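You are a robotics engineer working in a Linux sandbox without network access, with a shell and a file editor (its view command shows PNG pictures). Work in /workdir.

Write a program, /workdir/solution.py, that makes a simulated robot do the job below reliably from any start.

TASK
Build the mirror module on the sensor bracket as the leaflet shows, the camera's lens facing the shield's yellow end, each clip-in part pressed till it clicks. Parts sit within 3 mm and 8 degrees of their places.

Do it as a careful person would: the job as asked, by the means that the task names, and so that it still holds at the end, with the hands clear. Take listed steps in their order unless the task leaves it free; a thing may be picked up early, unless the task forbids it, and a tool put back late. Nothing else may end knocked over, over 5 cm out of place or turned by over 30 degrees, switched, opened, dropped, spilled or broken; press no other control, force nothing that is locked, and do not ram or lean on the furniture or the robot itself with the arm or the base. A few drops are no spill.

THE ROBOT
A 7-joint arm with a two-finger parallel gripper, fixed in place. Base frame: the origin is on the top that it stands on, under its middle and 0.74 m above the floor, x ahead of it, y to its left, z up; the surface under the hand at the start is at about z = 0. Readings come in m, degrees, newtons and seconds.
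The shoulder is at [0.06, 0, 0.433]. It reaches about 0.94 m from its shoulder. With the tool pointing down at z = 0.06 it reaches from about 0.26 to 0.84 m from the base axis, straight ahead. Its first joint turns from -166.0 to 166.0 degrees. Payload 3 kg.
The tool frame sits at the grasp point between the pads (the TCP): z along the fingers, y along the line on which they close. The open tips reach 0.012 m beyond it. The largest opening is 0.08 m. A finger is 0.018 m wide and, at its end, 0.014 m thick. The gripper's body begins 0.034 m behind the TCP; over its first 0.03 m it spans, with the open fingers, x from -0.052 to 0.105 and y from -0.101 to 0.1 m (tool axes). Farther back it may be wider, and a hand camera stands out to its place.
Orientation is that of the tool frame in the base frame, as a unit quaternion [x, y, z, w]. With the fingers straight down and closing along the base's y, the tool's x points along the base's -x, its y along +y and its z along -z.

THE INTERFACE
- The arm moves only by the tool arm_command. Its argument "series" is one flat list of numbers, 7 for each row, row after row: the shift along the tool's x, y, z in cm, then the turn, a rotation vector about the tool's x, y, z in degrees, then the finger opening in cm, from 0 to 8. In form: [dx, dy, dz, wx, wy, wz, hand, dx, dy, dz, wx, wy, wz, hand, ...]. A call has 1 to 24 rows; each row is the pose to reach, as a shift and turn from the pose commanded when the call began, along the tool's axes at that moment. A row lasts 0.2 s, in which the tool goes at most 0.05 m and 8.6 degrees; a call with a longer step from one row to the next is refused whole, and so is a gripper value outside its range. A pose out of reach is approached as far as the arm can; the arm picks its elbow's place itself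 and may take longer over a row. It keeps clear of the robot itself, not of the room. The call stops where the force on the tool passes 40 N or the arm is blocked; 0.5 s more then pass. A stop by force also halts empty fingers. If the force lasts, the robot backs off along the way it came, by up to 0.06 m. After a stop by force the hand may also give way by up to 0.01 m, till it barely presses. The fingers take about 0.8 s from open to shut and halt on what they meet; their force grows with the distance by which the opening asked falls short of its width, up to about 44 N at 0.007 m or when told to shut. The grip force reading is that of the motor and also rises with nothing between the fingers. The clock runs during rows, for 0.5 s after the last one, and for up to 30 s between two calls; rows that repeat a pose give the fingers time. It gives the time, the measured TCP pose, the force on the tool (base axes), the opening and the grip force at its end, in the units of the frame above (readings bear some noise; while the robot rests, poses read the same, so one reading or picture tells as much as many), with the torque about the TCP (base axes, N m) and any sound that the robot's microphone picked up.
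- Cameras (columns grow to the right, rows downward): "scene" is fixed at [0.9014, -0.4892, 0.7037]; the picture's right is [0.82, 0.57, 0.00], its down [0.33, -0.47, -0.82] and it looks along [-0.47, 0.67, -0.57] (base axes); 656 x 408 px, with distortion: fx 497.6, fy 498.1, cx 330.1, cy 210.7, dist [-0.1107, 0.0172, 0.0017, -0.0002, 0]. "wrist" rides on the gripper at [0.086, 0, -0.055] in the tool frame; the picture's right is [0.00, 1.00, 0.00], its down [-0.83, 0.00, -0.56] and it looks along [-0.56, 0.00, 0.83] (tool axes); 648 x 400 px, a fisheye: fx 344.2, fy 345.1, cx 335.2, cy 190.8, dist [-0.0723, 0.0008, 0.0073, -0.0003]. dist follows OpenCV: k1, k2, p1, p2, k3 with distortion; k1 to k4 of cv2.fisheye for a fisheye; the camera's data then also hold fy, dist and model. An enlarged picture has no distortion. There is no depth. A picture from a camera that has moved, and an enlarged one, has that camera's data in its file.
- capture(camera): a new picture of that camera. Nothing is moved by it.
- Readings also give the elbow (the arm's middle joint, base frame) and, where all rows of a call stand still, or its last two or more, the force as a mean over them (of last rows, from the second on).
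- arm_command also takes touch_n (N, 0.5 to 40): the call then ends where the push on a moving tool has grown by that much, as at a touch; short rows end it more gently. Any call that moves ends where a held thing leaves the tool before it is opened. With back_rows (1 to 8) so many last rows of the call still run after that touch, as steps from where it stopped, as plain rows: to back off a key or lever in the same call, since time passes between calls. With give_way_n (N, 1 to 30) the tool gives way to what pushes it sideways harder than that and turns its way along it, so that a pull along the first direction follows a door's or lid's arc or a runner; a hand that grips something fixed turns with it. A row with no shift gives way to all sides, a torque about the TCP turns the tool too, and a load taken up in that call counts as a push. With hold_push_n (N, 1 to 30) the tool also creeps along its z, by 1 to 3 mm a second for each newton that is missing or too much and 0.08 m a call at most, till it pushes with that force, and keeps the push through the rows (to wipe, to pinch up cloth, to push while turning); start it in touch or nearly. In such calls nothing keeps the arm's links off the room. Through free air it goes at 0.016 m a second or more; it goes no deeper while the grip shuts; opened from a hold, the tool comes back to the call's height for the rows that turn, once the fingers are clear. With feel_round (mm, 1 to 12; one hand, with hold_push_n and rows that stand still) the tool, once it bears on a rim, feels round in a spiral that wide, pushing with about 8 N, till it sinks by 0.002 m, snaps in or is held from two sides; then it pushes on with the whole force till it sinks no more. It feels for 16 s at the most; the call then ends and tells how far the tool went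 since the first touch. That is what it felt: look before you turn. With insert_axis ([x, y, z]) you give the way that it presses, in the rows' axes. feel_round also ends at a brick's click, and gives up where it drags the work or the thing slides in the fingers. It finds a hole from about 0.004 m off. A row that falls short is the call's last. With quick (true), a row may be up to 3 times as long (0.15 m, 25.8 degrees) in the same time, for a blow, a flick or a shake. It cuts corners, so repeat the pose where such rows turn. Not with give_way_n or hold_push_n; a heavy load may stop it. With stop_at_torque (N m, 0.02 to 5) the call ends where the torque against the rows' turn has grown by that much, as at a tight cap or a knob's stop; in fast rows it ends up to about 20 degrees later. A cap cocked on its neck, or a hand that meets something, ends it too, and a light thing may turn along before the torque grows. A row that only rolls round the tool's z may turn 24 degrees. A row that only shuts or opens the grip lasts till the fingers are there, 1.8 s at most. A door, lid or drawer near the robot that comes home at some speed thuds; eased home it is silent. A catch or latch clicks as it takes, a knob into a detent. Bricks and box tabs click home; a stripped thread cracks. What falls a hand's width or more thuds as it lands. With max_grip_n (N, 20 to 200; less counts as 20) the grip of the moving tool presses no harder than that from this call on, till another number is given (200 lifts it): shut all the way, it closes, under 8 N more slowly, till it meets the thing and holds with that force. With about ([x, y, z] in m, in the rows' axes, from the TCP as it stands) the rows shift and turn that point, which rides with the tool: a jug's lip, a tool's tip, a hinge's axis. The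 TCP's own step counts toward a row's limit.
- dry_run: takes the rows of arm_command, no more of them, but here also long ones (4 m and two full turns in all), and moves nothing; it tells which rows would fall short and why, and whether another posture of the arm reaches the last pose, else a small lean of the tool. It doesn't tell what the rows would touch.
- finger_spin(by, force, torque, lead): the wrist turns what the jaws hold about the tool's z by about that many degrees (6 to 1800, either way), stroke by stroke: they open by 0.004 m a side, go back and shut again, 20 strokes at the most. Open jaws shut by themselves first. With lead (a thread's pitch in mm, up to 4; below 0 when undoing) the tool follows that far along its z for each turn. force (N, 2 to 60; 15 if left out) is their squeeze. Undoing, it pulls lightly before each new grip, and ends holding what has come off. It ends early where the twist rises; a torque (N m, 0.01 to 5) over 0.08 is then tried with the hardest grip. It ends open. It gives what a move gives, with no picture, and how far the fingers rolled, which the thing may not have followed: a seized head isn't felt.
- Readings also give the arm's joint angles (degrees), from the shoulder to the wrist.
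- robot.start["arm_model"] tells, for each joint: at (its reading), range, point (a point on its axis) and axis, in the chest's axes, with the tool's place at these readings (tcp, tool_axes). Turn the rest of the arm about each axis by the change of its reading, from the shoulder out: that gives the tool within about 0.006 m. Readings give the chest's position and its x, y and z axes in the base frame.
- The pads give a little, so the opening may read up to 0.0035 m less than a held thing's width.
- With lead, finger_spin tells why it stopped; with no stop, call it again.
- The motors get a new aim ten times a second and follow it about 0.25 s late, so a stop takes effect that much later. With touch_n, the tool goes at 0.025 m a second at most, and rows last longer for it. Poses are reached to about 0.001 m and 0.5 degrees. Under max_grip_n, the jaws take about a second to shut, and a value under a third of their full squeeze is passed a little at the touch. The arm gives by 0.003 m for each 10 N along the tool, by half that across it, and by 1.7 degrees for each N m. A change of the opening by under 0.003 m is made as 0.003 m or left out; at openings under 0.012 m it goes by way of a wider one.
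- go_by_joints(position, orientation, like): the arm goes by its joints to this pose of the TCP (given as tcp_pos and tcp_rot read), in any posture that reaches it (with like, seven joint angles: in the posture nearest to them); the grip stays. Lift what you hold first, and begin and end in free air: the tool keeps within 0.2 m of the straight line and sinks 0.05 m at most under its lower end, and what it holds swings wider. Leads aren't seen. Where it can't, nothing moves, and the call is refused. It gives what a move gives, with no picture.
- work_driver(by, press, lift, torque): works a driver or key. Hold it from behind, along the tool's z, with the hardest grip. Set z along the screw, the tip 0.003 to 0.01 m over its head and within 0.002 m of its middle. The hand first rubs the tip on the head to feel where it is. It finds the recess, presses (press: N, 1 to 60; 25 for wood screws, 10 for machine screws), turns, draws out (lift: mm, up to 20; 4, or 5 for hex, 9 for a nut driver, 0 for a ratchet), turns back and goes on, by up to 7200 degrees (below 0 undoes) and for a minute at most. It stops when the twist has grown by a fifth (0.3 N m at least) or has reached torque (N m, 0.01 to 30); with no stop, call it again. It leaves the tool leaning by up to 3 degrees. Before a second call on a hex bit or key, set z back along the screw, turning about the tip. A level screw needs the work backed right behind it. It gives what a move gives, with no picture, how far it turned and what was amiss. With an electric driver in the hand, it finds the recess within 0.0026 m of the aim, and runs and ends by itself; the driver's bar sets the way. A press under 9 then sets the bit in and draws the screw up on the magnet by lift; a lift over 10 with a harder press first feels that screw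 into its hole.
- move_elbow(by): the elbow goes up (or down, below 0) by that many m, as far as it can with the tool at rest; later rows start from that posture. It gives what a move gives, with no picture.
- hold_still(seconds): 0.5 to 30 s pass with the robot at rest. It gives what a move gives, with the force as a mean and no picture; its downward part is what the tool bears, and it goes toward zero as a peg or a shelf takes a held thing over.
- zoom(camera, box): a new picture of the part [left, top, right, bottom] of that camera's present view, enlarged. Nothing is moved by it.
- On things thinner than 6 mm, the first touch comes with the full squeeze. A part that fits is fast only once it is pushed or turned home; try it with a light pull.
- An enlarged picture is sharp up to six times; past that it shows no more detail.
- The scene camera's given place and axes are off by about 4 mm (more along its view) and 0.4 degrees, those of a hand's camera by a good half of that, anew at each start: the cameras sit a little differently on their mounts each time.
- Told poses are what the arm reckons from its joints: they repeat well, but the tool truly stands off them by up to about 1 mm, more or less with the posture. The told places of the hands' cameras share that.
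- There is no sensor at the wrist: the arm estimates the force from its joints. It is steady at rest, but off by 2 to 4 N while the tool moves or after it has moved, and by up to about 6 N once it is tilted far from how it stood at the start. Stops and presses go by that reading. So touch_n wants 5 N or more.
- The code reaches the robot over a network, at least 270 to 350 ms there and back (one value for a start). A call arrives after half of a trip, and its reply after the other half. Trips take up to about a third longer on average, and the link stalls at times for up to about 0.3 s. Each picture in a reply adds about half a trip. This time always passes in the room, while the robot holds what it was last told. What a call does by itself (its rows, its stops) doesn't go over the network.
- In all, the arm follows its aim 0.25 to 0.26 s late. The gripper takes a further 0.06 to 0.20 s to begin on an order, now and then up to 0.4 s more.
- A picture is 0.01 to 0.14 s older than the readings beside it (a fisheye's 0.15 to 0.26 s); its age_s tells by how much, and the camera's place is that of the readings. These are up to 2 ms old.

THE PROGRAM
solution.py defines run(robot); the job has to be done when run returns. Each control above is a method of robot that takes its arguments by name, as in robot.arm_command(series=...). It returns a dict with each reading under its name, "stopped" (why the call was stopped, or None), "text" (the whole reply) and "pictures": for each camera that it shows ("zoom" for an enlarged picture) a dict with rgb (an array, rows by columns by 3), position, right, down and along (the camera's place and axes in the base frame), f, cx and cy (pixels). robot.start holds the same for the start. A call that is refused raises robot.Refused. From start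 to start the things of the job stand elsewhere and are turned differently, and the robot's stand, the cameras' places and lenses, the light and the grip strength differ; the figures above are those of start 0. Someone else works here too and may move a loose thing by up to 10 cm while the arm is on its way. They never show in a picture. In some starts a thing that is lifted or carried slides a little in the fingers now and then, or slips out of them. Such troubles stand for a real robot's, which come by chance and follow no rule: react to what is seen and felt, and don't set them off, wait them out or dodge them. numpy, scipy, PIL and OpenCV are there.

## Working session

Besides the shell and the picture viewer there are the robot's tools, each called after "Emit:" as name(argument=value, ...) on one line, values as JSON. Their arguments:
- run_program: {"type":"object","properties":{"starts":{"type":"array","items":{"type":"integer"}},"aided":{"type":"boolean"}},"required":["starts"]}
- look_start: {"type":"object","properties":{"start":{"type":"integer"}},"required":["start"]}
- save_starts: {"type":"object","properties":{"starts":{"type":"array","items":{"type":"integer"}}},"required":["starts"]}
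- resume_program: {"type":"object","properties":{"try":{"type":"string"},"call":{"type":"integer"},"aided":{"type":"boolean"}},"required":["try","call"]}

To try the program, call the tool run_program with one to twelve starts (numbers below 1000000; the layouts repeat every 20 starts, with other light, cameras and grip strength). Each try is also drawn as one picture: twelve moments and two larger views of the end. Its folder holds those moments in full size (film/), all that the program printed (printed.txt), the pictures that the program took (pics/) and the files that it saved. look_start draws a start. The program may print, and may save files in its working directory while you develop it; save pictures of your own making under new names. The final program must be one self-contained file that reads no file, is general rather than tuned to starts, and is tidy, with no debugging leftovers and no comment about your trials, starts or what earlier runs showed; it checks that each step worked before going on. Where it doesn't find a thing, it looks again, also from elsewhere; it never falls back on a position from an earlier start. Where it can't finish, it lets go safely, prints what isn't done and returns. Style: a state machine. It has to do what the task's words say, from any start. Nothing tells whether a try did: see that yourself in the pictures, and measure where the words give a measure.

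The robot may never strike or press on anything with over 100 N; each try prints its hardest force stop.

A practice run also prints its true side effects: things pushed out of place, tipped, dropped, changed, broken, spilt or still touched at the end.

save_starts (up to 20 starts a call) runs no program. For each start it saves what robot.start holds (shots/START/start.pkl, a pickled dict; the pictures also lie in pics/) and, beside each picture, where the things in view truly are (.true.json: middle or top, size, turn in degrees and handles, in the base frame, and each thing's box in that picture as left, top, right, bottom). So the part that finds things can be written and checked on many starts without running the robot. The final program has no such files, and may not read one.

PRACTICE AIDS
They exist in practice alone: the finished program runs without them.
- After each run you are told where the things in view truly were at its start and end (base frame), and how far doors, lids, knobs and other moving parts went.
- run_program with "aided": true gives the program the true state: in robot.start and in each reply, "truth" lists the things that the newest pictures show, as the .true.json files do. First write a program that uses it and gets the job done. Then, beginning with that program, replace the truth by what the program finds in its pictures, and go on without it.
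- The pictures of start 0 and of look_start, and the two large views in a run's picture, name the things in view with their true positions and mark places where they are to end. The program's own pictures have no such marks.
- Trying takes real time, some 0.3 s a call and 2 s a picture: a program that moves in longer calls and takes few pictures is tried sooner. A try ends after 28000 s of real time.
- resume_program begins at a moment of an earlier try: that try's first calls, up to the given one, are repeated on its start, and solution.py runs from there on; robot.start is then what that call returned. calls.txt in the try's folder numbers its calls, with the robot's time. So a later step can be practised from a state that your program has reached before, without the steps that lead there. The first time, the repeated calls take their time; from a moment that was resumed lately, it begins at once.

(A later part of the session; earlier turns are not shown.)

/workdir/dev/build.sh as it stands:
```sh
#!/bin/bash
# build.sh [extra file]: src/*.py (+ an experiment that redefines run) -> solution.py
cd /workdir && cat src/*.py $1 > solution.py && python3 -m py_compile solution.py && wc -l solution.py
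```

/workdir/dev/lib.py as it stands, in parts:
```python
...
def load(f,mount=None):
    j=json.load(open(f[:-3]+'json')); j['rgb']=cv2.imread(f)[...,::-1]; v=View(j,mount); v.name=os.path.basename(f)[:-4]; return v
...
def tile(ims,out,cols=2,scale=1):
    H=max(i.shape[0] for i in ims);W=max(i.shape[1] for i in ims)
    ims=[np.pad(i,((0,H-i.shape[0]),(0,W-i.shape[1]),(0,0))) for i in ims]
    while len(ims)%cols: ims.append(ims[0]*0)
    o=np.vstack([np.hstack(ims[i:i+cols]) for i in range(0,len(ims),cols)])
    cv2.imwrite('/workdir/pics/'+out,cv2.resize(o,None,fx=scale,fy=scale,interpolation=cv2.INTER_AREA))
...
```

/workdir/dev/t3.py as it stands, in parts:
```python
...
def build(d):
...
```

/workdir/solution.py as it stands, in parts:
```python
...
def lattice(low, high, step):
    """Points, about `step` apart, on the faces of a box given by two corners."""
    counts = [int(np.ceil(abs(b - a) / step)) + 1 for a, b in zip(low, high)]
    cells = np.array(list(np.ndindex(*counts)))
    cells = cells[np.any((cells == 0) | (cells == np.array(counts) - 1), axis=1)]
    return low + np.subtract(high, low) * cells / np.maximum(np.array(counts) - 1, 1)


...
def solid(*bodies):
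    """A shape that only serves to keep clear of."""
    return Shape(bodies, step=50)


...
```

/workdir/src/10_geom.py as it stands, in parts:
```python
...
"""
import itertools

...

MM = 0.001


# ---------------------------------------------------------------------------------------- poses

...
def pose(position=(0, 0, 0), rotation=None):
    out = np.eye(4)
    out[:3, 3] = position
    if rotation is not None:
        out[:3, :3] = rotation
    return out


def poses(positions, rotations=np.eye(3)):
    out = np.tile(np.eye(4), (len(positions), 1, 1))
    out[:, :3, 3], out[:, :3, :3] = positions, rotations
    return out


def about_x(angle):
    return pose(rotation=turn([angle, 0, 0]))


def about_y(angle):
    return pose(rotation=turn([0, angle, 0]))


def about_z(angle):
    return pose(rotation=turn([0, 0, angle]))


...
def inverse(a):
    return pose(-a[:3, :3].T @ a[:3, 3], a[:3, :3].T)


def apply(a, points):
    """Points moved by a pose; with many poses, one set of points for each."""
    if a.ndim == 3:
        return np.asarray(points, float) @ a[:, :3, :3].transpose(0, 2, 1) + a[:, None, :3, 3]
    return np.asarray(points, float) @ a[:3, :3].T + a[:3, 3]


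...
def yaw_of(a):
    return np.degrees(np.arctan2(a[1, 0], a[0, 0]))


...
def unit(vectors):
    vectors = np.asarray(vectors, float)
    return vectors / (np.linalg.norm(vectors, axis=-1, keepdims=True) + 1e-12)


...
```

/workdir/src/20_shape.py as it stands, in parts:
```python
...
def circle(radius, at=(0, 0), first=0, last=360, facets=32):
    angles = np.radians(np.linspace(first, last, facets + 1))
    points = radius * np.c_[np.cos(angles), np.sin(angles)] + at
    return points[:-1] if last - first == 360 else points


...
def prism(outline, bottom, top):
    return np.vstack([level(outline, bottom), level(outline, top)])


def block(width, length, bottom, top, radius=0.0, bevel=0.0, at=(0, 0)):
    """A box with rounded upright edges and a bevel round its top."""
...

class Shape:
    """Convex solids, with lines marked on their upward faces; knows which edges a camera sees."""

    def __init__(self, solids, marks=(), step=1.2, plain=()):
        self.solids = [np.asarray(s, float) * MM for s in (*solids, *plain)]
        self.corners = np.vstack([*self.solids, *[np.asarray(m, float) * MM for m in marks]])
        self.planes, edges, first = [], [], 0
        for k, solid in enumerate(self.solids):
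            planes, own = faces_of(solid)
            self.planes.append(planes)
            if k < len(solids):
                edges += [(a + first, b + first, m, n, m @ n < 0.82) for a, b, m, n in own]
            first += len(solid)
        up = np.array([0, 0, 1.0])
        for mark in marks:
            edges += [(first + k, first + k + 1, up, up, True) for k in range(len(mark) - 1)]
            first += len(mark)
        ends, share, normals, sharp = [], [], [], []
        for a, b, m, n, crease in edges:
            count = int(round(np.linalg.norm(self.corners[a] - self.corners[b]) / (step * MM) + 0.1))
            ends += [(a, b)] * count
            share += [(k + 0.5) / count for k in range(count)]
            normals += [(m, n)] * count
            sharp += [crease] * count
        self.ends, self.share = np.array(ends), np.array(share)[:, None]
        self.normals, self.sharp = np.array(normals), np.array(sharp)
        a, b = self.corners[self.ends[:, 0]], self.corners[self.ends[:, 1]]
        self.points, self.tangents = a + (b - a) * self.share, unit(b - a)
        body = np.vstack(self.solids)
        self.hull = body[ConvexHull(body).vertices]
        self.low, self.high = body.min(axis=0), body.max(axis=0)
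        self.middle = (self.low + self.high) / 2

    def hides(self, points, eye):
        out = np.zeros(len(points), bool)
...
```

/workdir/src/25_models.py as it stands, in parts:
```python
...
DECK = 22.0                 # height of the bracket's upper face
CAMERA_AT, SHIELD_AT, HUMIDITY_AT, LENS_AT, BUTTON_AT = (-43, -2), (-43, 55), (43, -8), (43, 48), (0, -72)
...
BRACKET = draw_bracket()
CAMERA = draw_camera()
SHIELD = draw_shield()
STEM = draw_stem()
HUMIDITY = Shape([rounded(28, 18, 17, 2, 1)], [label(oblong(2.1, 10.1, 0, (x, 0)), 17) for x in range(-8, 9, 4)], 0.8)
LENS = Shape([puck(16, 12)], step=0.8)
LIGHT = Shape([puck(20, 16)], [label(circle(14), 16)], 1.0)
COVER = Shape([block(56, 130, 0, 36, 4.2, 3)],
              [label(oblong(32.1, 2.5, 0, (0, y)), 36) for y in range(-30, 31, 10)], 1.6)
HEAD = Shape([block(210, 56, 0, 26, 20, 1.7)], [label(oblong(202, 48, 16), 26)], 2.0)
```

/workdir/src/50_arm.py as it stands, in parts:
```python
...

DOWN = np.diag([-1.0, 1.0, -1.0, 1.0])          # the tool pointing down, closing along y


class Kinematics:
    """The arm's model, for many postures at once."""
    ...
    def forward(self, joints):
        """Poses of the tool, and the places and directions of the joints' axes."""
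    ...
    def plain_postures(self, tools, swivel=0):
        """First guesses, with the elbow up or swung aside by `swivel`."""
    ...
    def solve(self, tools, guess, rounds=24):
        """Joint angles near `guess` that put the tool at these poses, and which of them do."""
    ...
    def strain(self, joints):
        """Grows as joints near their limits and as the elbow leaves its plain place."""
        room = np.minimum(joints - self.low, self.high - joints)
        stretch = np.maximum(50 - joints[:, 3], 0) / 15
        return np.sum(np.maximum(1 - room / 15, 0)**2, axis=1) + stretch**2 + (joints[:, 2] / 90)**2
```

View /workdir/pics/a.png

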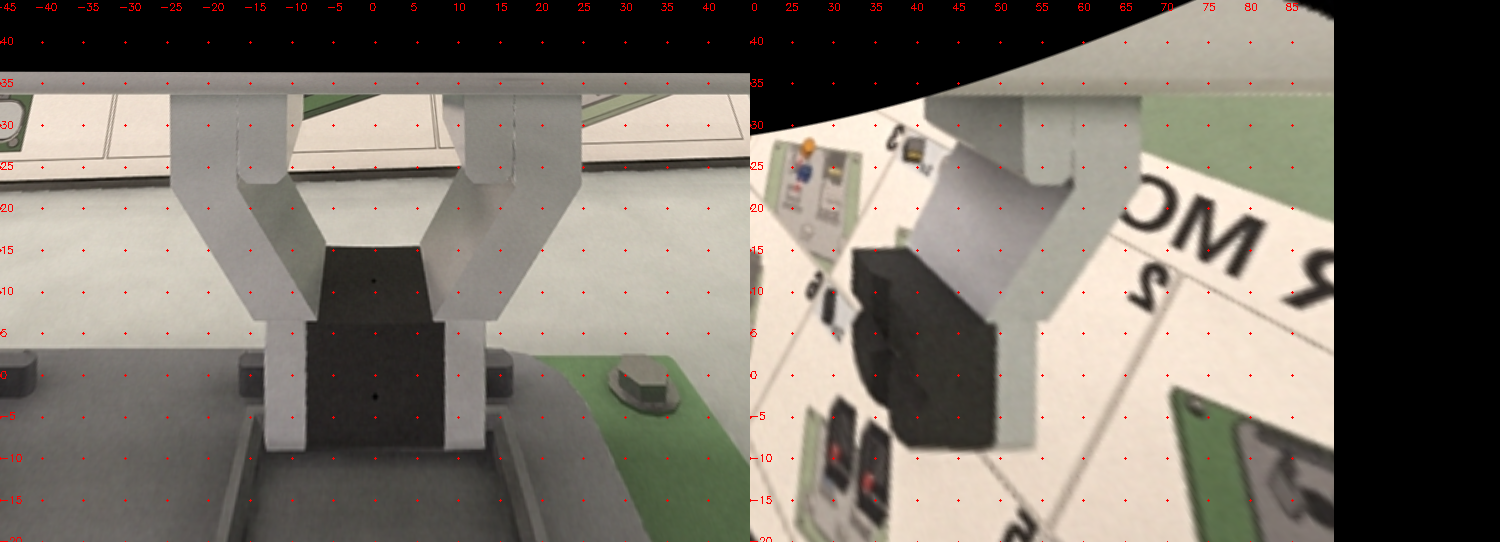

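View /workdir/pics/b.png

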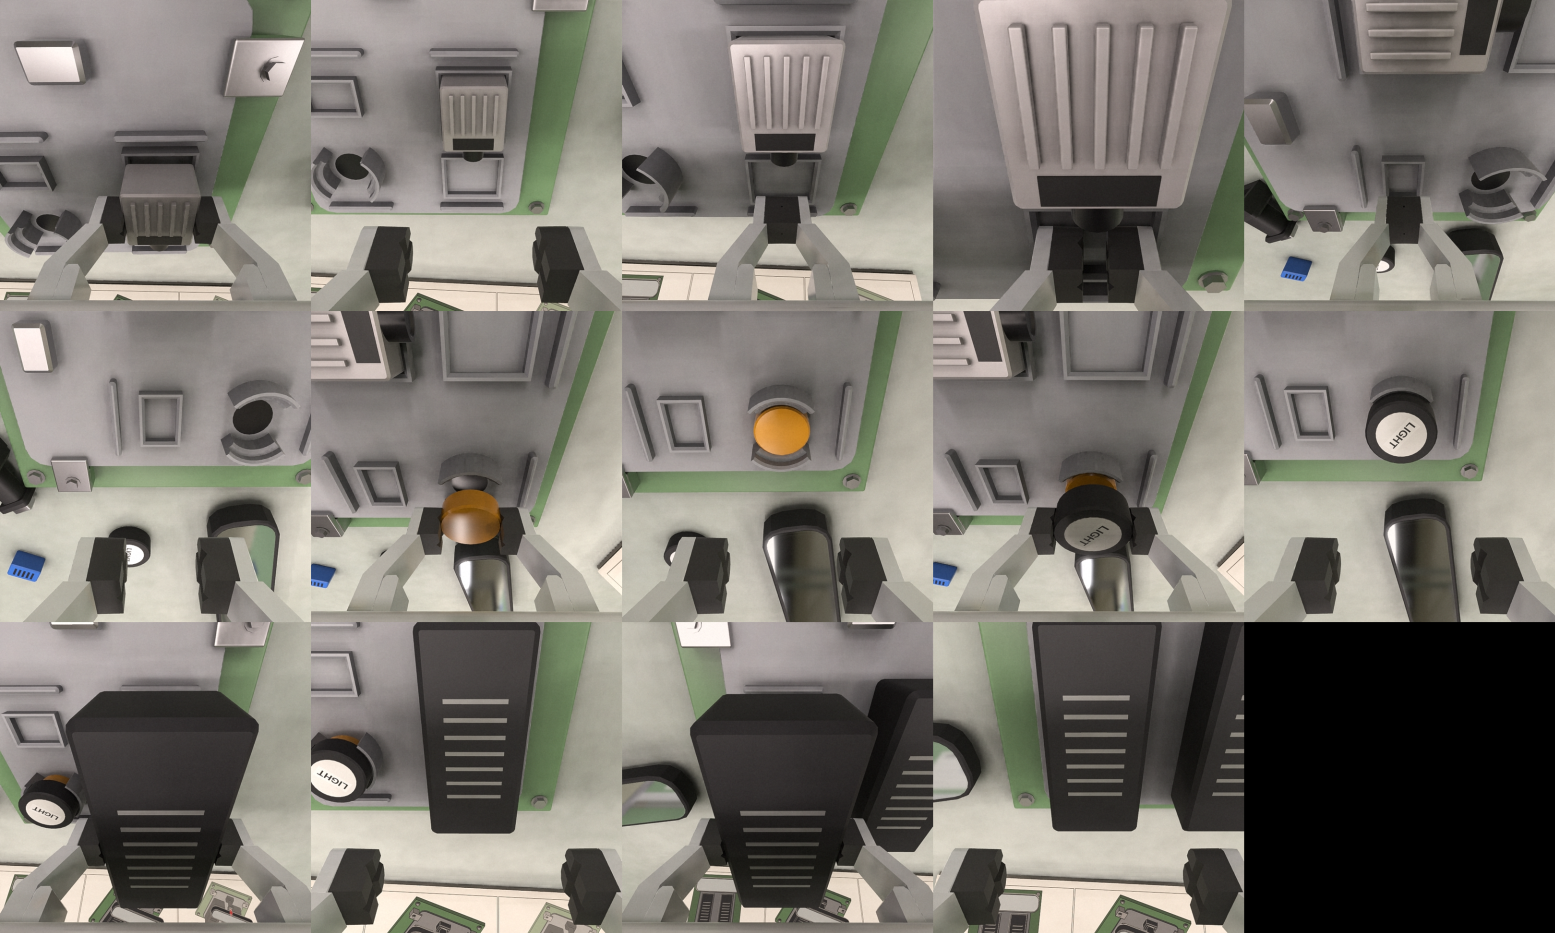

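```bash
cd /workdir
cat > src/27_parts.py <<'EOF'


# ------------------------------------------------------------------------------------ the parts

PAD = 3 * MM                # the middle of the pads lies this far beyond the TCP
X, Y = 0, 90                # directions in which the jaws may close on a part


class Grips:
    """Poses of the tool in a part's frame, with the part's width there and what each costs."""

    def __init__(self, tools, widths, costs):
        self.tools, self.widths, self.costs = np.array(tools), np.array(widths), np.array(costs)

    @classmethod
    def of(cls, pinches):
        """`pinches` are (direction, width, {place along the face: cost}, {height: cost})."""
        found = []
        for direction, width, places, heights in pinches:
            for (along, cost), (height, more) in itertools.product(places.items(), heights.items()):
                pads = about_z(direction - 90) @ pose((-along * MM, 0, height * MM))
                for pitch, side in itertools.product(np.arange(0, 360, 6), (0, 180)):
                    tool = pads @ about_y(pitch) @ about_z(side) @ DOWN @ pose((0, 0, -PAD))
                    found.append((tool, width * MM, cost + more))
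        return cls(*zip(*found))


class Kind:
    """What the leaflet and the drawings tell of a part.  `turns` is the number of ways round that
    it fits, `depth` how far it sinks into its seat, `tumbled` the other ways it can lie."""

    def __init__(self, name, shape, tone, turns, depth, pinches, tumbled, clicks=True):
        self.name, self.shape, self.tone, self.clicks = name, shape, tone, clicks
        self.turns = [about_z(360 * k / turns) for k in range(turns)]
        self.round = turns > 4
        self.depth = depth * MM
        self.grips = Grips.of(pinches)
        self.rests = [self.resting(rotation) for rotation in (np.eye(4), *tumbled)]
        self.radius = np.linalg.norm((shape.hull - shape.middle)[:, :2], axis=1).max()

    def resting(self, rotation):
        """The part turned like this and set down, its middle over the origin."""
        middle = apply(rotation, self.shape.middle)
        return pose((-middle[0], -middle[1], -apply(rotation, self.shape.hull)[:, 2].min())) @ rotation


def both_ways(costs):
    return {sign * along: cost for along, cost in costs.items() for sign in (1, -1)}


def all_round(width, heights):
    return [(direction, width, {0: 0}, heights) for direction in range(0, 180, 15)]


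ON_SIDE, ON_END, FACE_DOWN = about_y(90), about_x(90), about_x(180)

LANE_CAMERA = Kind("lane camera", CAMERA, "grey", 1, 7,
                   [(X, 36, {0: 0, 10: 1.5, -10: 1.5}, {12: 0, 18: 0.1, 21: 0.8}), (Y, 50, {0: 4}, {15: 0})],
                   [ON_SIDE, about_y(-90), ON_END, FACE_DOWN])
GLARE_SHIELD = Kind("glare shield", SHIELD, "dark", 1, 5,
                    [(X, 36, {3: 0, 8: 0.8}, {12: 0, 16: 0.1, 19: 0.9}), (Y, 32, {0: 2}, {11: 0, 15: 0.5})],
                    [ON_SIDE, about_y(-90), about_x(-90), about_x(162.6)])
HUMIDITY_SENSOR = Kind("humidity sensor", HUMIDITY, "blue", 2, 6,
                       [(way, width, {0: cost}, {11: 0, 14: 0.1, 16.7: 0.2, 19.5: 1.2})
                        for way, width, cost in ((Y, 18, 0), (X, 28, 0.4))],
                       [ON_SIDE, ON_END, FACE_DOWN])
SENSOR_LENS = Kind("sensor lens", LENS, "orange", 24, 18, all_round(32, {11.2: 0, 14.6: 0.8}), [ON_END], False)
LIGHT_SENSOR = Kind("light sensor", LIGHT, "dark", 24, 6, all_round(40, {11.2: 0, 14.6: 0.4}), [ON_END, FACE_DOWN])
SENSOR_COVER = Kind("sensor cover", COVER, "dark", 2, 7,
                    [(X, 56, both_ways({0: 0, 15: 1, 35: 3, 52: 5}), {20: 0.2, 27: 0, 31: 0.5})],
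                    [ON_SIDE, FACE_DOWN])
MIRROR_STEM = Kind("mirror stem", STEM, "dark", 2, 11,
                   [(X, 18, {0: 0, 4: 0.5, -4: 0.5}, {33: 0}), (Y, 16, {0: 0.2}, {33: 0}),
                    (X, 26, {0: 1}, {50: 0}), (Y, 21.2, {0: 1}, {50: 0})],
                   [about_x(93), about_y(95)])
MIRROR_HEAD = Kind("mirror head", HEAD, "dark", 2, 9,
                   [(Y, 56, both_ways({15: 0, 30: 1.5, 55: 3.5, 78: 5}), {14: 0, 19: 0.4})],
                   [ON_END, FACE_DOWN])

LEAFLET_STEPS = [(LANE_CAMERA, CAMERA_AT, DECK), (GLARE_SHIELD, SHIELD_AT, DECK),
                 (HUMIDITY_SENSOR, HUMIDITY_AT, DECK), (SENSOR_LENS, LENS_AT, DECK),
                 (LIGHT_SENSOR, LENS_AT, DECK + 12), (SENSOR_COVER, (-43, 25), DECK),
                 (SENSOR_COVER, (43, 25), DECK), (MIRROR_STEM, BUTTON_AT, DECK),
                 (MIRROR_HEAD, BUTTON_AT, DECK + 52)]


class Part:
    """One of the loose things; `where` is None while its place isn't known."""

    def __init__(self, kind):
        self.kind, self.where, self.seated = kind, None, False
EOF
python3 - <<'EOF'
p='/workdir/src/50_arm.py'
s=open(p).read()
s=s.replace('''DOWN = np.diag([-1.0, 1.0, -1.0, 1.0])          # the tool pointing down, closing along y


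''','')
open(p,'w').write(s)
p='/workdir/src/10_geom.py'
s=open(p).read()
s=s.replace('''MM = 0.001
''','''MM = 0.001
UP = np.array([0.0, 0.0, 1.0])
DOWN = np.diag([-1.0, 1.0, -1.0, 1.0])          # the tool pointing down, closing along y
''')
open(p,'w').write(s)
p='/workdir/src/20_shape.py'
s=open(p).read()
s=s.replace('''        up = np.array([0, 0, 1.0])
''','').replace('first + k + 1, up, up, True','first + k + 1, UP, UP, True')
s=s.replace('''        self.middle = (self.low + self.high) / 2
''','''        self.middle = (self.low + self.high) / 2
        self.bounds = [(solid.min(axis=0), solid.max(axis=0)) for solid in self.solids]
''')
s+='''
    def distance(self, points, radii, limit):
        """How far balls, given in the shape's frame, stay from it; no more than `limit` is told."""
        out = np.full(len(points), limit)
        index = np.flatnonzero(beyond(points, self.low, self.high) - radii < limit)
        for bounds, planes in zip(self.bounds, self.planes) if len(index) else ():
            boxed = beyond(points[index], *bounds)
            close = boxed - radii[index] < out[index]
            near = index[close]
            flat = np.max(points[near] @ planes[:, :3].T + planes[:, 3], axis=1)
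            out[near] = np.minimum(out[near], np.where(flat > 0, np.maximum(flat, boxed[close]), flat) - radii[near])
        return out
'''
s=s.replace('''class Shape:''','''def beyond(points, low, high):
    """Distances of points from a box."""
    out = np.maximum(np.maximum(low - points, points - high), 0)
    return np.sqrt(np.einsum("nj,nj->n", out, out))


class Shape:''')
open(p,'w').write(s)
EOF
cat > src/55_room.py <<'EOF'


# ----------------------------------------------------------------------- keeping clear of things

def lattice(low, high, step):
    """Points, about `step` apart, on the faces of a box given by two corners."""
    counts = np.ceil(np.abs(np.subtract(high, low)) / step).astype(int)
    cells = np.array(list(np.ndindex(*counts + 1)))
    cells = cells[np.any((cells == 0) | (cells == counts), axis=1)]
    return low + np.subtract(high, low) * cells / np.maximum(counts, 1)


PALM = MM * np.vstack([
    lattice((-21, -102, -35), (21, 102, -63), 21), lattice((-31, -102, -72), (31, 102, -106), 35),
    lattice((-53, -20, -46), (-53, 20, -82), 20), lattice((-44, -44, -112), (44, 88, -150), 44),
    apply(pose((95.5, 0, -66.5)) @ about_y(-34), lattice((-13, -13, -12), (13, 13, 12), 26)),
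    apply(pose((58, 0, -84)) @ about_y(-23), lattice((-28, -9, -9), (28, 9, 9), 28))])
FINGER = MM * np.vstack([lattice((-9, 0, -6), (9, 14, 12), 9), lattice((-9, 11, -15), (9, 20, -15), 9),
                         lattice((-9, 11, -24), (9, 25, -24), 14)])
NEAR = 0.02                 # clearances beyond this all count the same

STAND = Shape([block(346, 343, 70, 100, at=(-27, 41.5)), prism(circle(128, facets=12), 0, 70),
               block(250, 230, 100, 240, 70, at=(30, 0)), prism(circle(35, (-160, 170), facets=8), 100, 1400)], step=50)
COLUMN = Shape([prism(circle(80, (60, 0), facets=12), 240, 520)], step=50)
WALL = Shape([block(4000, 200, 0, 2000, at=(0, 520))], step=500)


def hand_points(tools, openings):
    """Points of the hand at these poses and openings, and the margin that each wants."""
    one = FINGER + np.broadcast_to(openings, len(tools))[:, None, None] * [0, 0.5, 0]
    local = np.concatenate([np.broadcast_to(PALM, (len(tools), *PALM.shape)), one, one * [1, -1, 1]], axis=1)
    return apply(tools, local), np.r_[np.full(len(PALM), 1.5 * MM), np.zeros(2 * len(FINGER))]


def link_points(pivots):
    """Balls along the arm, from the elbow to the hand."""
    elbow, wrist, flange = pivots[:, 3], pivots[:, 5], pivots[:, 6]
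    forearm = [elbow + (wrist - elbow) * share for share in np.linspace(0, 1, 7)]
    axis = unit(np.cross(np.cross(flange - wrist, wrist - elbow), flange - wrist))
    return np.stack([*forearm, flange, flange + 0.05 * axis, flange - 0.05 * axis], axis=1), \
        np.array([0.085, 0.08, 0.075, 0.075, 0.08, 0.085, 0.075, 0.06, 0.055, 0.055])


def skin(shape):
    """A few points along a shape's edges."""
    return shape.points[::max(1, len(shape.points) // 110)]


class Room:
    """Everything that the arm has to keep clear of, as far as it is known."""

    def __init__(self, parts):
        self.parts = parts
        self.bracket = self.leaflet = self.bench = None

    def things(self, but=None):
        """(shape, pose, margin) of the furniture and of all parts but one."""
        fixed = [(STAND, np.eye(4), 4), (BRACKET, self.bracket, 0.6), (LEAFLET, self.leaflet, 10), (WALL, self.bracket, 10)]
        parts = [(p.kind.shape, p.where, 0.6 if p.seated else 2) for p in self.parts if p is not but]
        return [(shape, where, margin * MM) for shape, where, margin in fixed + parts if where is not None]

    def clearance(self, points, radii, things, table=True):
        """For each set of balls, the room left between it and these things."""
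        flat, radii = points.reshape(-1, 3), np.broadcast_to(radii, points.shape[:2]).ravel()
        out = np.minimum(flat[:, 2] - radii - 1.5 * MM, NEAR) if table else np.full(len(flat), NEAR)
        low, high = flat.min(axis=0, initial=9), flat.max(axis=0, initial=-9)
        for shape, where, margin in things:
            corners = apply(where, shape.hull)
            reach = radii.max(initial=0) + margin + NEAR
            if np.all((corners.min(axis=0) - reach < high) & (corners.max(axis=0) + reach > low)):
                near = np.flatnonzero(flat[:, 2] - radii < corners[:, 2].max() + margin + NEAR)
                apart = shape.distance(apply(inverse(where), flat[near]), radii[near] + margin, NEAR)
                out[near] = np.minimum(out[near], apart)
        if table and self.bench is not None:
            out = np.minimum(out, self.bench.from_cartons(flat) - radii)
        return out.reshape(points.shape[:2]).min(axis=1)

    def for_hand(self, tools, openings, things):
        return self.clearance(*hand_points(tools, openings), [*things, (COLUMN, np.eye(4), 0)])

    def for_links(self, pivots, things):
        return self.clearance(*link_points(pivots), things)
EOF
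cat > src/60_plan.py <<'EOF'


# --------------------------------------------------------------------------- grips and set-downs

PLAY = 8 * MM               # the jaws open by this much more than a part's width
WAY = 0.07                  # length of the straight way to and from a part


class Station:
    """How each of some grips serves a part that lies at `where`: what it costs (infinite if it
    doesn't do), the straight way out from there, and the arm's posture at that way's end."""

    def __init__(self, where, grips, seat):
        self.where, self.grips, self.seat = where, grips, seat
        self.tools = where @ grips.tools
        self.costs = np.full(len(self.tools), np.inf)
        self.ways, self.joints = np.zeros((len(self.tools), 3)), np.zeros((len(self.tools), 7))

    def stop(self, index):
        return Stop(self.where, self.tools[index], self.ways[index], self.joints[index], self.seat)


Stop = namedtuple("Stop", "where tool way joints seat")
Move = namedtuple("Move", "cost width pick put")


class Planner:
    """Chooses how to take a part and where to put it next."""

    def __init__(self, model, room):
        self.model, self.room = model, room
        self.refused = []

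    def postures(self, tools):
        joints, done = self.model.solve(tools, self.model.plain_postures(tools))
        for swivel in (60, -60):
            joints[~done], done[~done] = self.model.solve(tools[~done], self.model.plain_postures(tools[~done], swivel))
        return joints, done

    def station(self, part, where, grips, seat=False, wanted=True):
        station, room = Station(where, grips, seat), self.room
        tools, openings = station.tools, grips.widths + PLAY
        others = room.things(but=part)
        things = [*others, (part.kind.shape, where, 0)]
        lean = np.degrees(np.arccos(np.clip(-tools[:, 2, 2], -1, 1)))
        index = np.flatnonzero(wanted & (lean < (50 if seat else 68)) & ~self.was_refused(tools))
        index = index[apply(tools[index], FINGER)[..., 2].min(axis=1, initial=1) > 1.5 * MM]
        tight = np.zeros(len(tools))
        tight[index] = room.for_hand(tools[index], openings[index], others)
        index = index[tight[index] > 0]
        low = np.zeros((len(tools), 7))
        low[index], done = self.postures(tools[index])
        index = index[done]
        index = index[room.for_links(self.model.forward(low[index])[1], others) > 0]
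        outward = unit((where[:3, 3] - self.model.shoulder) * [1, 1, 0])
        ways = [UP] if seat else [-tools[:, :3, 2], UP, unit(outward + 0.5 * UP)]
        for rank, way in enumerate(ways):
            way = WAY * np.broadcast_to(way, (len(tools), 3))
            left = index[np.isinf(station.costs[index])]
            for share in (0, 0.12, 0.25, 0.45, 0.7, 1):
                shifts = poses(share * way[left])
                clear = room.for_hand(shifts @ tools[left], openings[left], things) > 0
                if share and not seat:
                    clear &= room.clearance(apply(shifts @ where, skin(part.kind.shape)), 0, others, False) > -1.5 * MM
                left = left[clear]
            high, done = self.model.solve(poses(way[left]) @ tools[left], low[left])
            done &= np.abs(high - low[left]).max(axis=1, initial=0) < 35
            left, high = left[done], high[done]
            station.ways[left], station.joints[left] = way[left], high
            station.costs[left] = ((lean[left] / (20 if seat else 32))**2 + 0.5 * rank + self.model.strain(low[left])
                                   + 0.5 * self.model.strain(high) + (1 - tight[left] / NEAR)**4)
        return station

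    def was_refused(self, tools):
        out = np.zeros(len(tools), bool)
        for tool in self.refused:
            out |= np.all(np.abs(tools - tool)[:, :3] < [0.06, 0.06, 0.06, 0.006], axis=(1, 2))
        return out

    def seat_stations(self, part, seat, grips, wanted=True):
        """One station for each way round that the part fits.  Grips that are alike are tried once."""
        tools = np.concatenate([turn_ @ grips.tools for turn_ in part.kind.turns])
        count = len(part.kind.turns)
        keys = np.rint(tools[:, :3] * [100, 100, 100, 5000] + 0.23).astype(int).reshape(len(tools), -1)
        _, first, same = np.unique(keys, axis=0, return_index=True, return_inverse=True)
        needed = np.zeros(len(first), bool)
        needed[same[np.tile(np.broadcast_to(wanted, len(grips.tools)), count)]] = True
        joint = self.station(part, seat, Grips(tools[first], np.tile(grips.widths, count)[first], 0), True, needed)
        stations = [Station(seat @ turn_, grips, True) for turn_ in part.kind.turns]
        for station, index in zip(stations, same.reshape(count, -1)):
            station.costs, station.ways, station.joints = joint.costs[index], joint.ways[index], joint.joints[index]
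        return stations

    def free_places(self, part, near):
        """Poses for the part on bare bench in easy reach, upright ones first."""
        spots = self.room.bench.bare_spots(part.kind.radius + 0.02)
        reach = np.linalg.norm((spots - self.model.shoulder)[:, :2], axis=1)
        spots, reach = spots[np.abs(reach - 0.5) < 0.2], reach[np.abs(reach - 0.5) < 0.2]
        apart = np.full(len(spots), 0.25)
        for shape, where, _ in self.room.things(but=part):
            apart = np.minimum(apart, shape.distance(apply(inverse(where), spots + 0.01 * UP), 0 * apart, 0.25))
        apart -= part.kind.radius
        costs = (np.abs(reach - 0.48) * 3 + np.linalg.norm((spots - near)[:, :2], axis=1)
                 + 8 * np.maximum(0.08 - apart, 0) + np.where(apart > 0.012, 0, np.inf))
        chosen = []
        while len(chosen) < 2 and np.isfinite(costs).any():
            chosen.append(spots[np.argmin(costs)])
            costs[np.linalg.norm(spots - chosen[-1], axis=1) < 0.12] = np.inf
        for rest in part.kind.rests:
            for spot in chosen:
                bearing = np.degrees(np.arctan2(*(spot - self.model.shoulder)[1::-1]))
                yaws = [0] if part.kind.round and rest[2, 2] > 0.9 else range(0, 360, 45)
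                yield [pose(spot) @ about_z(bearing + yaw) @ rest for yaw in yaws]

    def next_move(self, part, seat, held=None):
        """The best way to bring the part to its seat or, where no one grip does that, to a place
        on the bench from which it can get there.  `held` is the grip of a part in the hand."""
        every = part.kind.grips
        groups = list(self.free_places(part, self.room.bracket[:3, 3]))
        known = {}

        def stations(group, grips):
            if (group, grips) not in known:
                known[group, grips] = (self.seat_stations(part, seat, grips) if group is None else
                                       [self.station(part, where, grips) for where in groups[group]])
            return known[group, grips]

        def best_from(costs, grips, regrips):
            best = (np.inf, None, None)
            for group in range(len(groups)) if regrips else [None]:
                for station in stations(group, grips):
                    total = costs + grips.costs + station.costs
                    index = np.argmin(total)
                    if regrips and np.isfinite(total[index]):
                        again = stations(group, every)[stations(group, grips).index(station)]
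                        total = total * 0.5 + REGRIP + best_from(again.costs, every, regrips - 1)[0]
                    best = min(best, (total[index], index, station), key=lambda choice: choice[0])
                if best[0] < FAIR + regrips * REGRIP:
                    break
            return best

        pick = None if held else self.station(part, part.where, every)
        grips, costs = (held, np.zeros(1)) if held else (every, pick.costs)
        best = (np.inf, None, None)
        for regrips in range(3):
            if np.isfinite(costs).any() and best[0] > (FAIR + regrips * REGRIP if regrips < 2 else 99):
                best = min(best, best_from(costs, grips, regrips), key=lambda choice: choice[0])
        cost, index, put = best
        return put and Move(cost, grips.widths[index], pick and pick.stop(index), put.stop(index))


FAIR, REGRIP = 3.0, 3.0
EOF
sed -i 's/^import itertools$/import itertools\nfrom collections import namedtuple/' src/10_geom.py
cat >> src/25_models.py <<'EOF'
LEAFLET = Shape([np.array([[x, y, z] for x in (-211, 211) for y, z in ((-97, 0), (40, 266), (97, 0))])], step=10)
EOF
cat > dev/t14.py <<'EOF'
exec(open('/workdir/dev/lib.py').read())
import time
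L=pickle.load(open('/workdir/dev/layouts.pk','rb'))
KINDS={k.name:k for k,_,_ in LEAFLET_STEPS}
def true_pose(t):
    k=KINDS[t['name']]; T=pose([*t['centre'][:2],0])@about_z(t['yaw'])
    return T@k.rests[1 if t['tilt']>80 else 0]
class FakeBench:
    def __init__(s,B): s.B=B
    def from_cartons(s,p): return np.full(len(p),1.)
    def bare_spots(s,r): return apply(s.B,[[x,y,0] for x in np.arange(-.55+r,.55-r,.02) for y in np.arange(-.35+r,.2,.02)])
def world(s):
    B,th=L[s]; d=pickle.load(open(f'/workdir/shots/{s}/start.pkl','rb'))
    parts=[]; room=Room(parts); room.bracket=B; room.bench=FakeBench(B); room.leaflet=B@pose((0,.3,0))
    for t in th:
        if t['name']=='leaflet': room.leaflet=pose([*t['centre'][:2],0])@about_z(t['yaw'])
        elif t['name'] in KINDS: p=Part(KINDS[t['name']]); p.where=true_pose(t); parts.append(p)
    return d,room
def lean(T): return np.degrees(np.arccos(np.clip(-T[2,2],-1,1)))*np.sign(T[2,0]+1e-6)
if __name__=='__main__':
  for s in map(int,sys.argv[1:]):
    d,room=world(s); P=Planner(Kinematics(d),room); txt=f'{s}: '; t0=time.time()
    for kind,at,z in LEAFLET_STEPS:
        c=[p for p in room.parts if p.kind is kind and not p.seated]
        if not c: txt+=kind.name+' ? | '; continue
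        p=c[0]; seat=room.bracket@pose((at[0]*MM,at[1]*MM,z*MM)); txt+=kind.name.split()[1][:4]
        for _ in range(4):
            t=time.time(); m=P.next_move(p,seat)
            if m is None: txt+=' FAIL'; break
            G=inverse(m.pick.where)@m.pick.tool
            if m.cost>1.5: txt+=f" [{m.cost:.1f} {lean(m.pick.tool):.0f}>{lean(m.put.tool):.0f} w{m.width*1000:.0f} o{np.linalg.norm(apply(G,[0,0,PAD])[:2])*1000:.0f} {time.time()-t:.0f}s]"
            p.where=m.put.where
            if m.put.seat: break
        p.where=seat; p.seated=True; txt+=' | '
    print(txt,f'{time.time()-t0:.0f}s',flush=True)
EOF
time python3 dev/t14.py 0 5
```

```text
0: came [1.8 0>0 w36 o0 0s] | shie [7.1 30>30 w32 o0 3s] | sens | lens [2.4 6>6 w32 o0 0s] | sens | cove | cove | stem FAIL | head |  7s
5: came | shie [2.6 -12>-12 w36 o3 0s] | sens | lens [4.8 -24>-24 w32 o0 0s] | sens | cove [4.3 12>12 w56 o35 1s] | cove | stem [6.2 -33>60 w18 o4 3s] | head |  7s
real	0m15.202s
user	0m24.015s
sys	0m0.286s
```

```bash
cd /workdir && python3 - <<'EOF'
p='/workdir/src/60_plan.py'
s=open(p).read()
s=s.replace('''PLAY = 8 * MM               # the jaws open by this much more than a part's width
''','''PLAY = 9 * MM               # the jaws open by this much more than a part's width
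SEAT_PLAY = 6 * MM          # the same at a seat
''').replace("grips.widths + PLAY","grips.widths + (SEAT_PLAY if seat else PLAY)").replace("(1 - tight[left] / NEAR)**4","0.6 * (1 - tight[left] / NEAR)**4")
open(p,'w').write(s)
EOF
export OMP_NUM_THREADS=1 OPENBLAS_NUM_THREADS=1; (python3 dev/t14.py 0 1 2 3 4 5 6 7 8 9 > /tmp/a.txt &  python3 dev/t14.py 10 11 12 13 14 15 16 17 18 19 > /tmp/b.txt; wait); cat /tmp/a.txt /tmp/b.txt
```

```text
0: came | shie [6.4 30>30 w32 o0 3s] | sens | lens | sens | cove | cove | stem FAIL | head |  7s
1: came [2.7 12>12 w36 o0 0s] | shie | sens | lens | sens | cove | cove [3.7 24>24 w56 o15 1s] | stem [9.5 -3>-3 w18 o4 3s] [6.0 51>-42 w18 o4 3s] | head |  10s
2: came | shie | sens [2.1 6>6 w28 o0 0s] | lens [1.7 -6>-6 w32 o0 0s] | sens | cove [3.8 -30>-30 w56 o0 1s] | cove | stem [6.6 -33>60 w18 o4 4s] | head |  8s
3: came | shie | sens [4.4 24>24 w28 o0 0s] | lens | sens | cove [2.1 24>24 w56 o0 1s] | cove | stem [9.5 3>3 w18 o4 3s] [6.0 -33>60 w18 o4 3s] | head |  9s
4: came | shie [2.1 -6>-6 w36 o3 0s] | sens | lens | sens | cove [2.1 18>18 w56 o0 1s] | cove [2.8 -24>-24 w56 o0 1s] | stem FAIL | head |  4s
5: came | shie [2.4 -6>-6 w36 o3 0s] | sens | lens | sens | cove [4.0 12>12 w56 o35 1s] | cove | stem [6.0 -33>60 w18 o4 3s] | head |  6s
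6: came [2.3 12>12 w36 o0 0s] | shie | sens | lens [2.2 -12>-12 w32 o0 0s] | sens | cove FAIL | cove | stem [6.1 -33>60 w18 o4 3s] | head FAIL |  5s
7: came [1.9 12>12 w36 o0 0s] | shie | sens | lens | sens | cove [3.2 24>24 w56 o0 1s] | cove | stem [6.0 -33>60 w18 o4 3s] | head |  7s
8: came | shie [2.6 12>12 w36 o3 0s] | sens | lens | sens | cove [4.5 18>18 w56 o35 0s] | cove | stem [6.4 -27>66 w18 o4 3s] | head |  6s
9: came | shie | sens | lens | sens [1.7 12>12 w40 o0 1s] | cove FAIL | cove | stem [9.5 3>3 w18 o4 3s] [6.0 -33>60 w18 o4 3s] | head |  9s
10: came | shie | sens | lens | sens | cove [4.0 30>30 w56 o0 1s] | cove | stem FAIL | head |  3s
11: came | shie [4.2 24>24 w36 o3 0s] | sens | lens | sens | cove | cove [6.5 -24>-24 w56 o52 6s] | stem [6.1 -33>60 w18 o4 3s] | head [4.9 -24>-24 w56 o30 0s] |  12s
12: came [1.5 0>0 w36 o0 0s] | shie [1.8 6>6 w36 o3 0s] | sens | lens | sens | cove [2.2 24>24 w56 o0 1s] | cove | stem [6.1 -33>60 w18 o4 4s] | head |  7s
13: came | shie | sens | lens [2.7 12>12 w32 o0 1s] | sens FAIL | cove | cove [5.1 -30>-30 w56 o15 1s] | stem [6.0 -33>60 w18 o4 4s] | head |  7s
14: came | shie | sens | lens | sens | cove | cove | stem [9.5 -3>-3 w18 o4 3s] [6.0 -33>60 w18 o4 4s] | head |  10s
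15: came | shie | sens [3.2 -12>-12 w28 o0 0s] | lens | sens [2.0 12>12 w40 o0 1s] | cove | cove FAIL | stem FAIL | head |  3s
16: came [7.7 18>18 w36 o0 4s] [3.9 -24>-24 w36 o0 0s] | shie [1.6 -6>-6 w36 o3 0s] | sens [5.1 -18>-18 w28 o0 0s] | lens [2.0 0>0 w32 o0 0s] | sens [1.7 0>0 w40 o0 1s] | cove [4.2 30>30 w56 o15 0s] | cove | stem [13.8 -33>60 w18 o4 2s] [8.0 42>42 w26 o0 3s] | head [12.5 42>42 w56 o78 3s] |  15s
17: came | shie | sens | lens | sens | cove | cove FAIL | stem [10.9 33>33 w18 o4 4s] [6.1 51>-42 w18 o4 4s] | head |  13s
18: came [2.9 18>18 w36 o0 0s] | shie [2.7 -12>-12 w36 o3 0s] | sens | lens [1.7 6>6 w32 o0 0s] | sens | cove | cove [3.5 24>24 w56 o0 1s] | stem [6.5 -27>66 w18 o4 4s] | head [7.0 -24>-24 w56 o78 5s] |  13s
19: came | shie | sens | lens | sens [3.1 24>24 w40 o0 1s] | cove | cove | stem [6.1 -33>60 w18 o4 3s] | head |  6s
```

```bash
cd /workdir && cat > dev/t15.py <<'EOF'
__name__='x'
exec(open('/workdir/dev/t14.py').read())
for s,name,k in [(0,'mirror stem',0),(4,'mirror stem',0),(6,'sensor cover',0),(6,'mirror head',0),(9,'sensor cover',0),(10,'mirror stem',0),(13,'light sensor',0),(15,'sensor cover',1),(15,'mirror stem',0),(17,'sensor cover',1)]:
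    d,room=world(s); P=Planner(Kinematics(d),room); p=[p for p in room.parts if p.kind.name==name][k]
    g=p.kind.grips; T=p.where@g.tools; ln=np.degrees(np.arccos(np.clip(-T[:,2,2],-1,1)))
    i=np.flatnonzero(ln<68); a=len(i); room.parts[:]=[p]
    c=room.for_hand(T[i],g.widths[i]+PLAY,room.things(p)); ok=P.postures(T[i])[1]
    mid=apply(p.where,p.kind.shape.middle); az=np.degrees(np.arctan2(mid[1],mid[0]-.06))
    print(s,name,mid,'yaw',round(yaw_of(p.where)),'r %.3f az %.0f'%(np.hypot(mid[0]-.06,mid[1]),az),a,'hand',(c>0).sum(),'ik',ok.sum(),'both',(ok&(c>0)).sum(),'best clear with ik %.1f'%(1000*c[ok].max(initial=-1)),'station',np.isfinite(P.station(p,p.where,g).costs).sum())
EOF
python3 dev/t15.py
```

```text
0 mirror stem [0.542 0.148 0.012] yaw 114 r 0.504 az 17 176 hand 0 ik 120 both 0 best clear with ik -2.5 station 0
4 mirror stem [ 0.608 -0.569  0.012] yaw -50 r 0.790 az -46 176 hand 38 ik 0 both 0 best clear with ik -1000.0 station 0
6 sensor cover [0.163 0.242 0.018] yaw 2 r 0.263 az 67 966 hand 229 ik 663 both 212 best clear with ik 20.0 station 17
6 mirror head [0.83  0.29  0.013] yaw -46 r 0.823 az 21 736 hand 416 ik 0 both 0 best clear with ik -1000.0 station 0
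9 sensor cover [0.167 0.214 0.018] yaw -4 r 0.239 az 63 966 hand 122 ik 669 both 122 best clear with ik 17.6 station 0
10 mirror stem [0.876 0.171 0.012] yaw 175 r 0.834 az 12 176 hand 38 ik 0 both 0 best clear with ik -1000.0 station 0
13 light sensor [0.167 0.1   0.008] yaw -151 r 0.146 az 43 1104 hand 0 ik 754 both 0 best clear with ik -1.1 station 0
15 sensor cover [ 0.838 -0.279  0.018] yaw 170 r 0.827 az -20 966 hand 714 ik 0 both 0 best clear with ik -1000.0 station 0
15 mirror stem [-0.042 -0.168  0.012] yaw 77 r 0.197 az -121 176 hand 0 ik 137 both 0 best clear with ik -32.4 station 0
17 sensor cover [0.758 0.485 0.018] yaw -150 r 0.850 az 35 966 hand 714 ik 0 both 0 best clear with ik -1000.0 station 0
```

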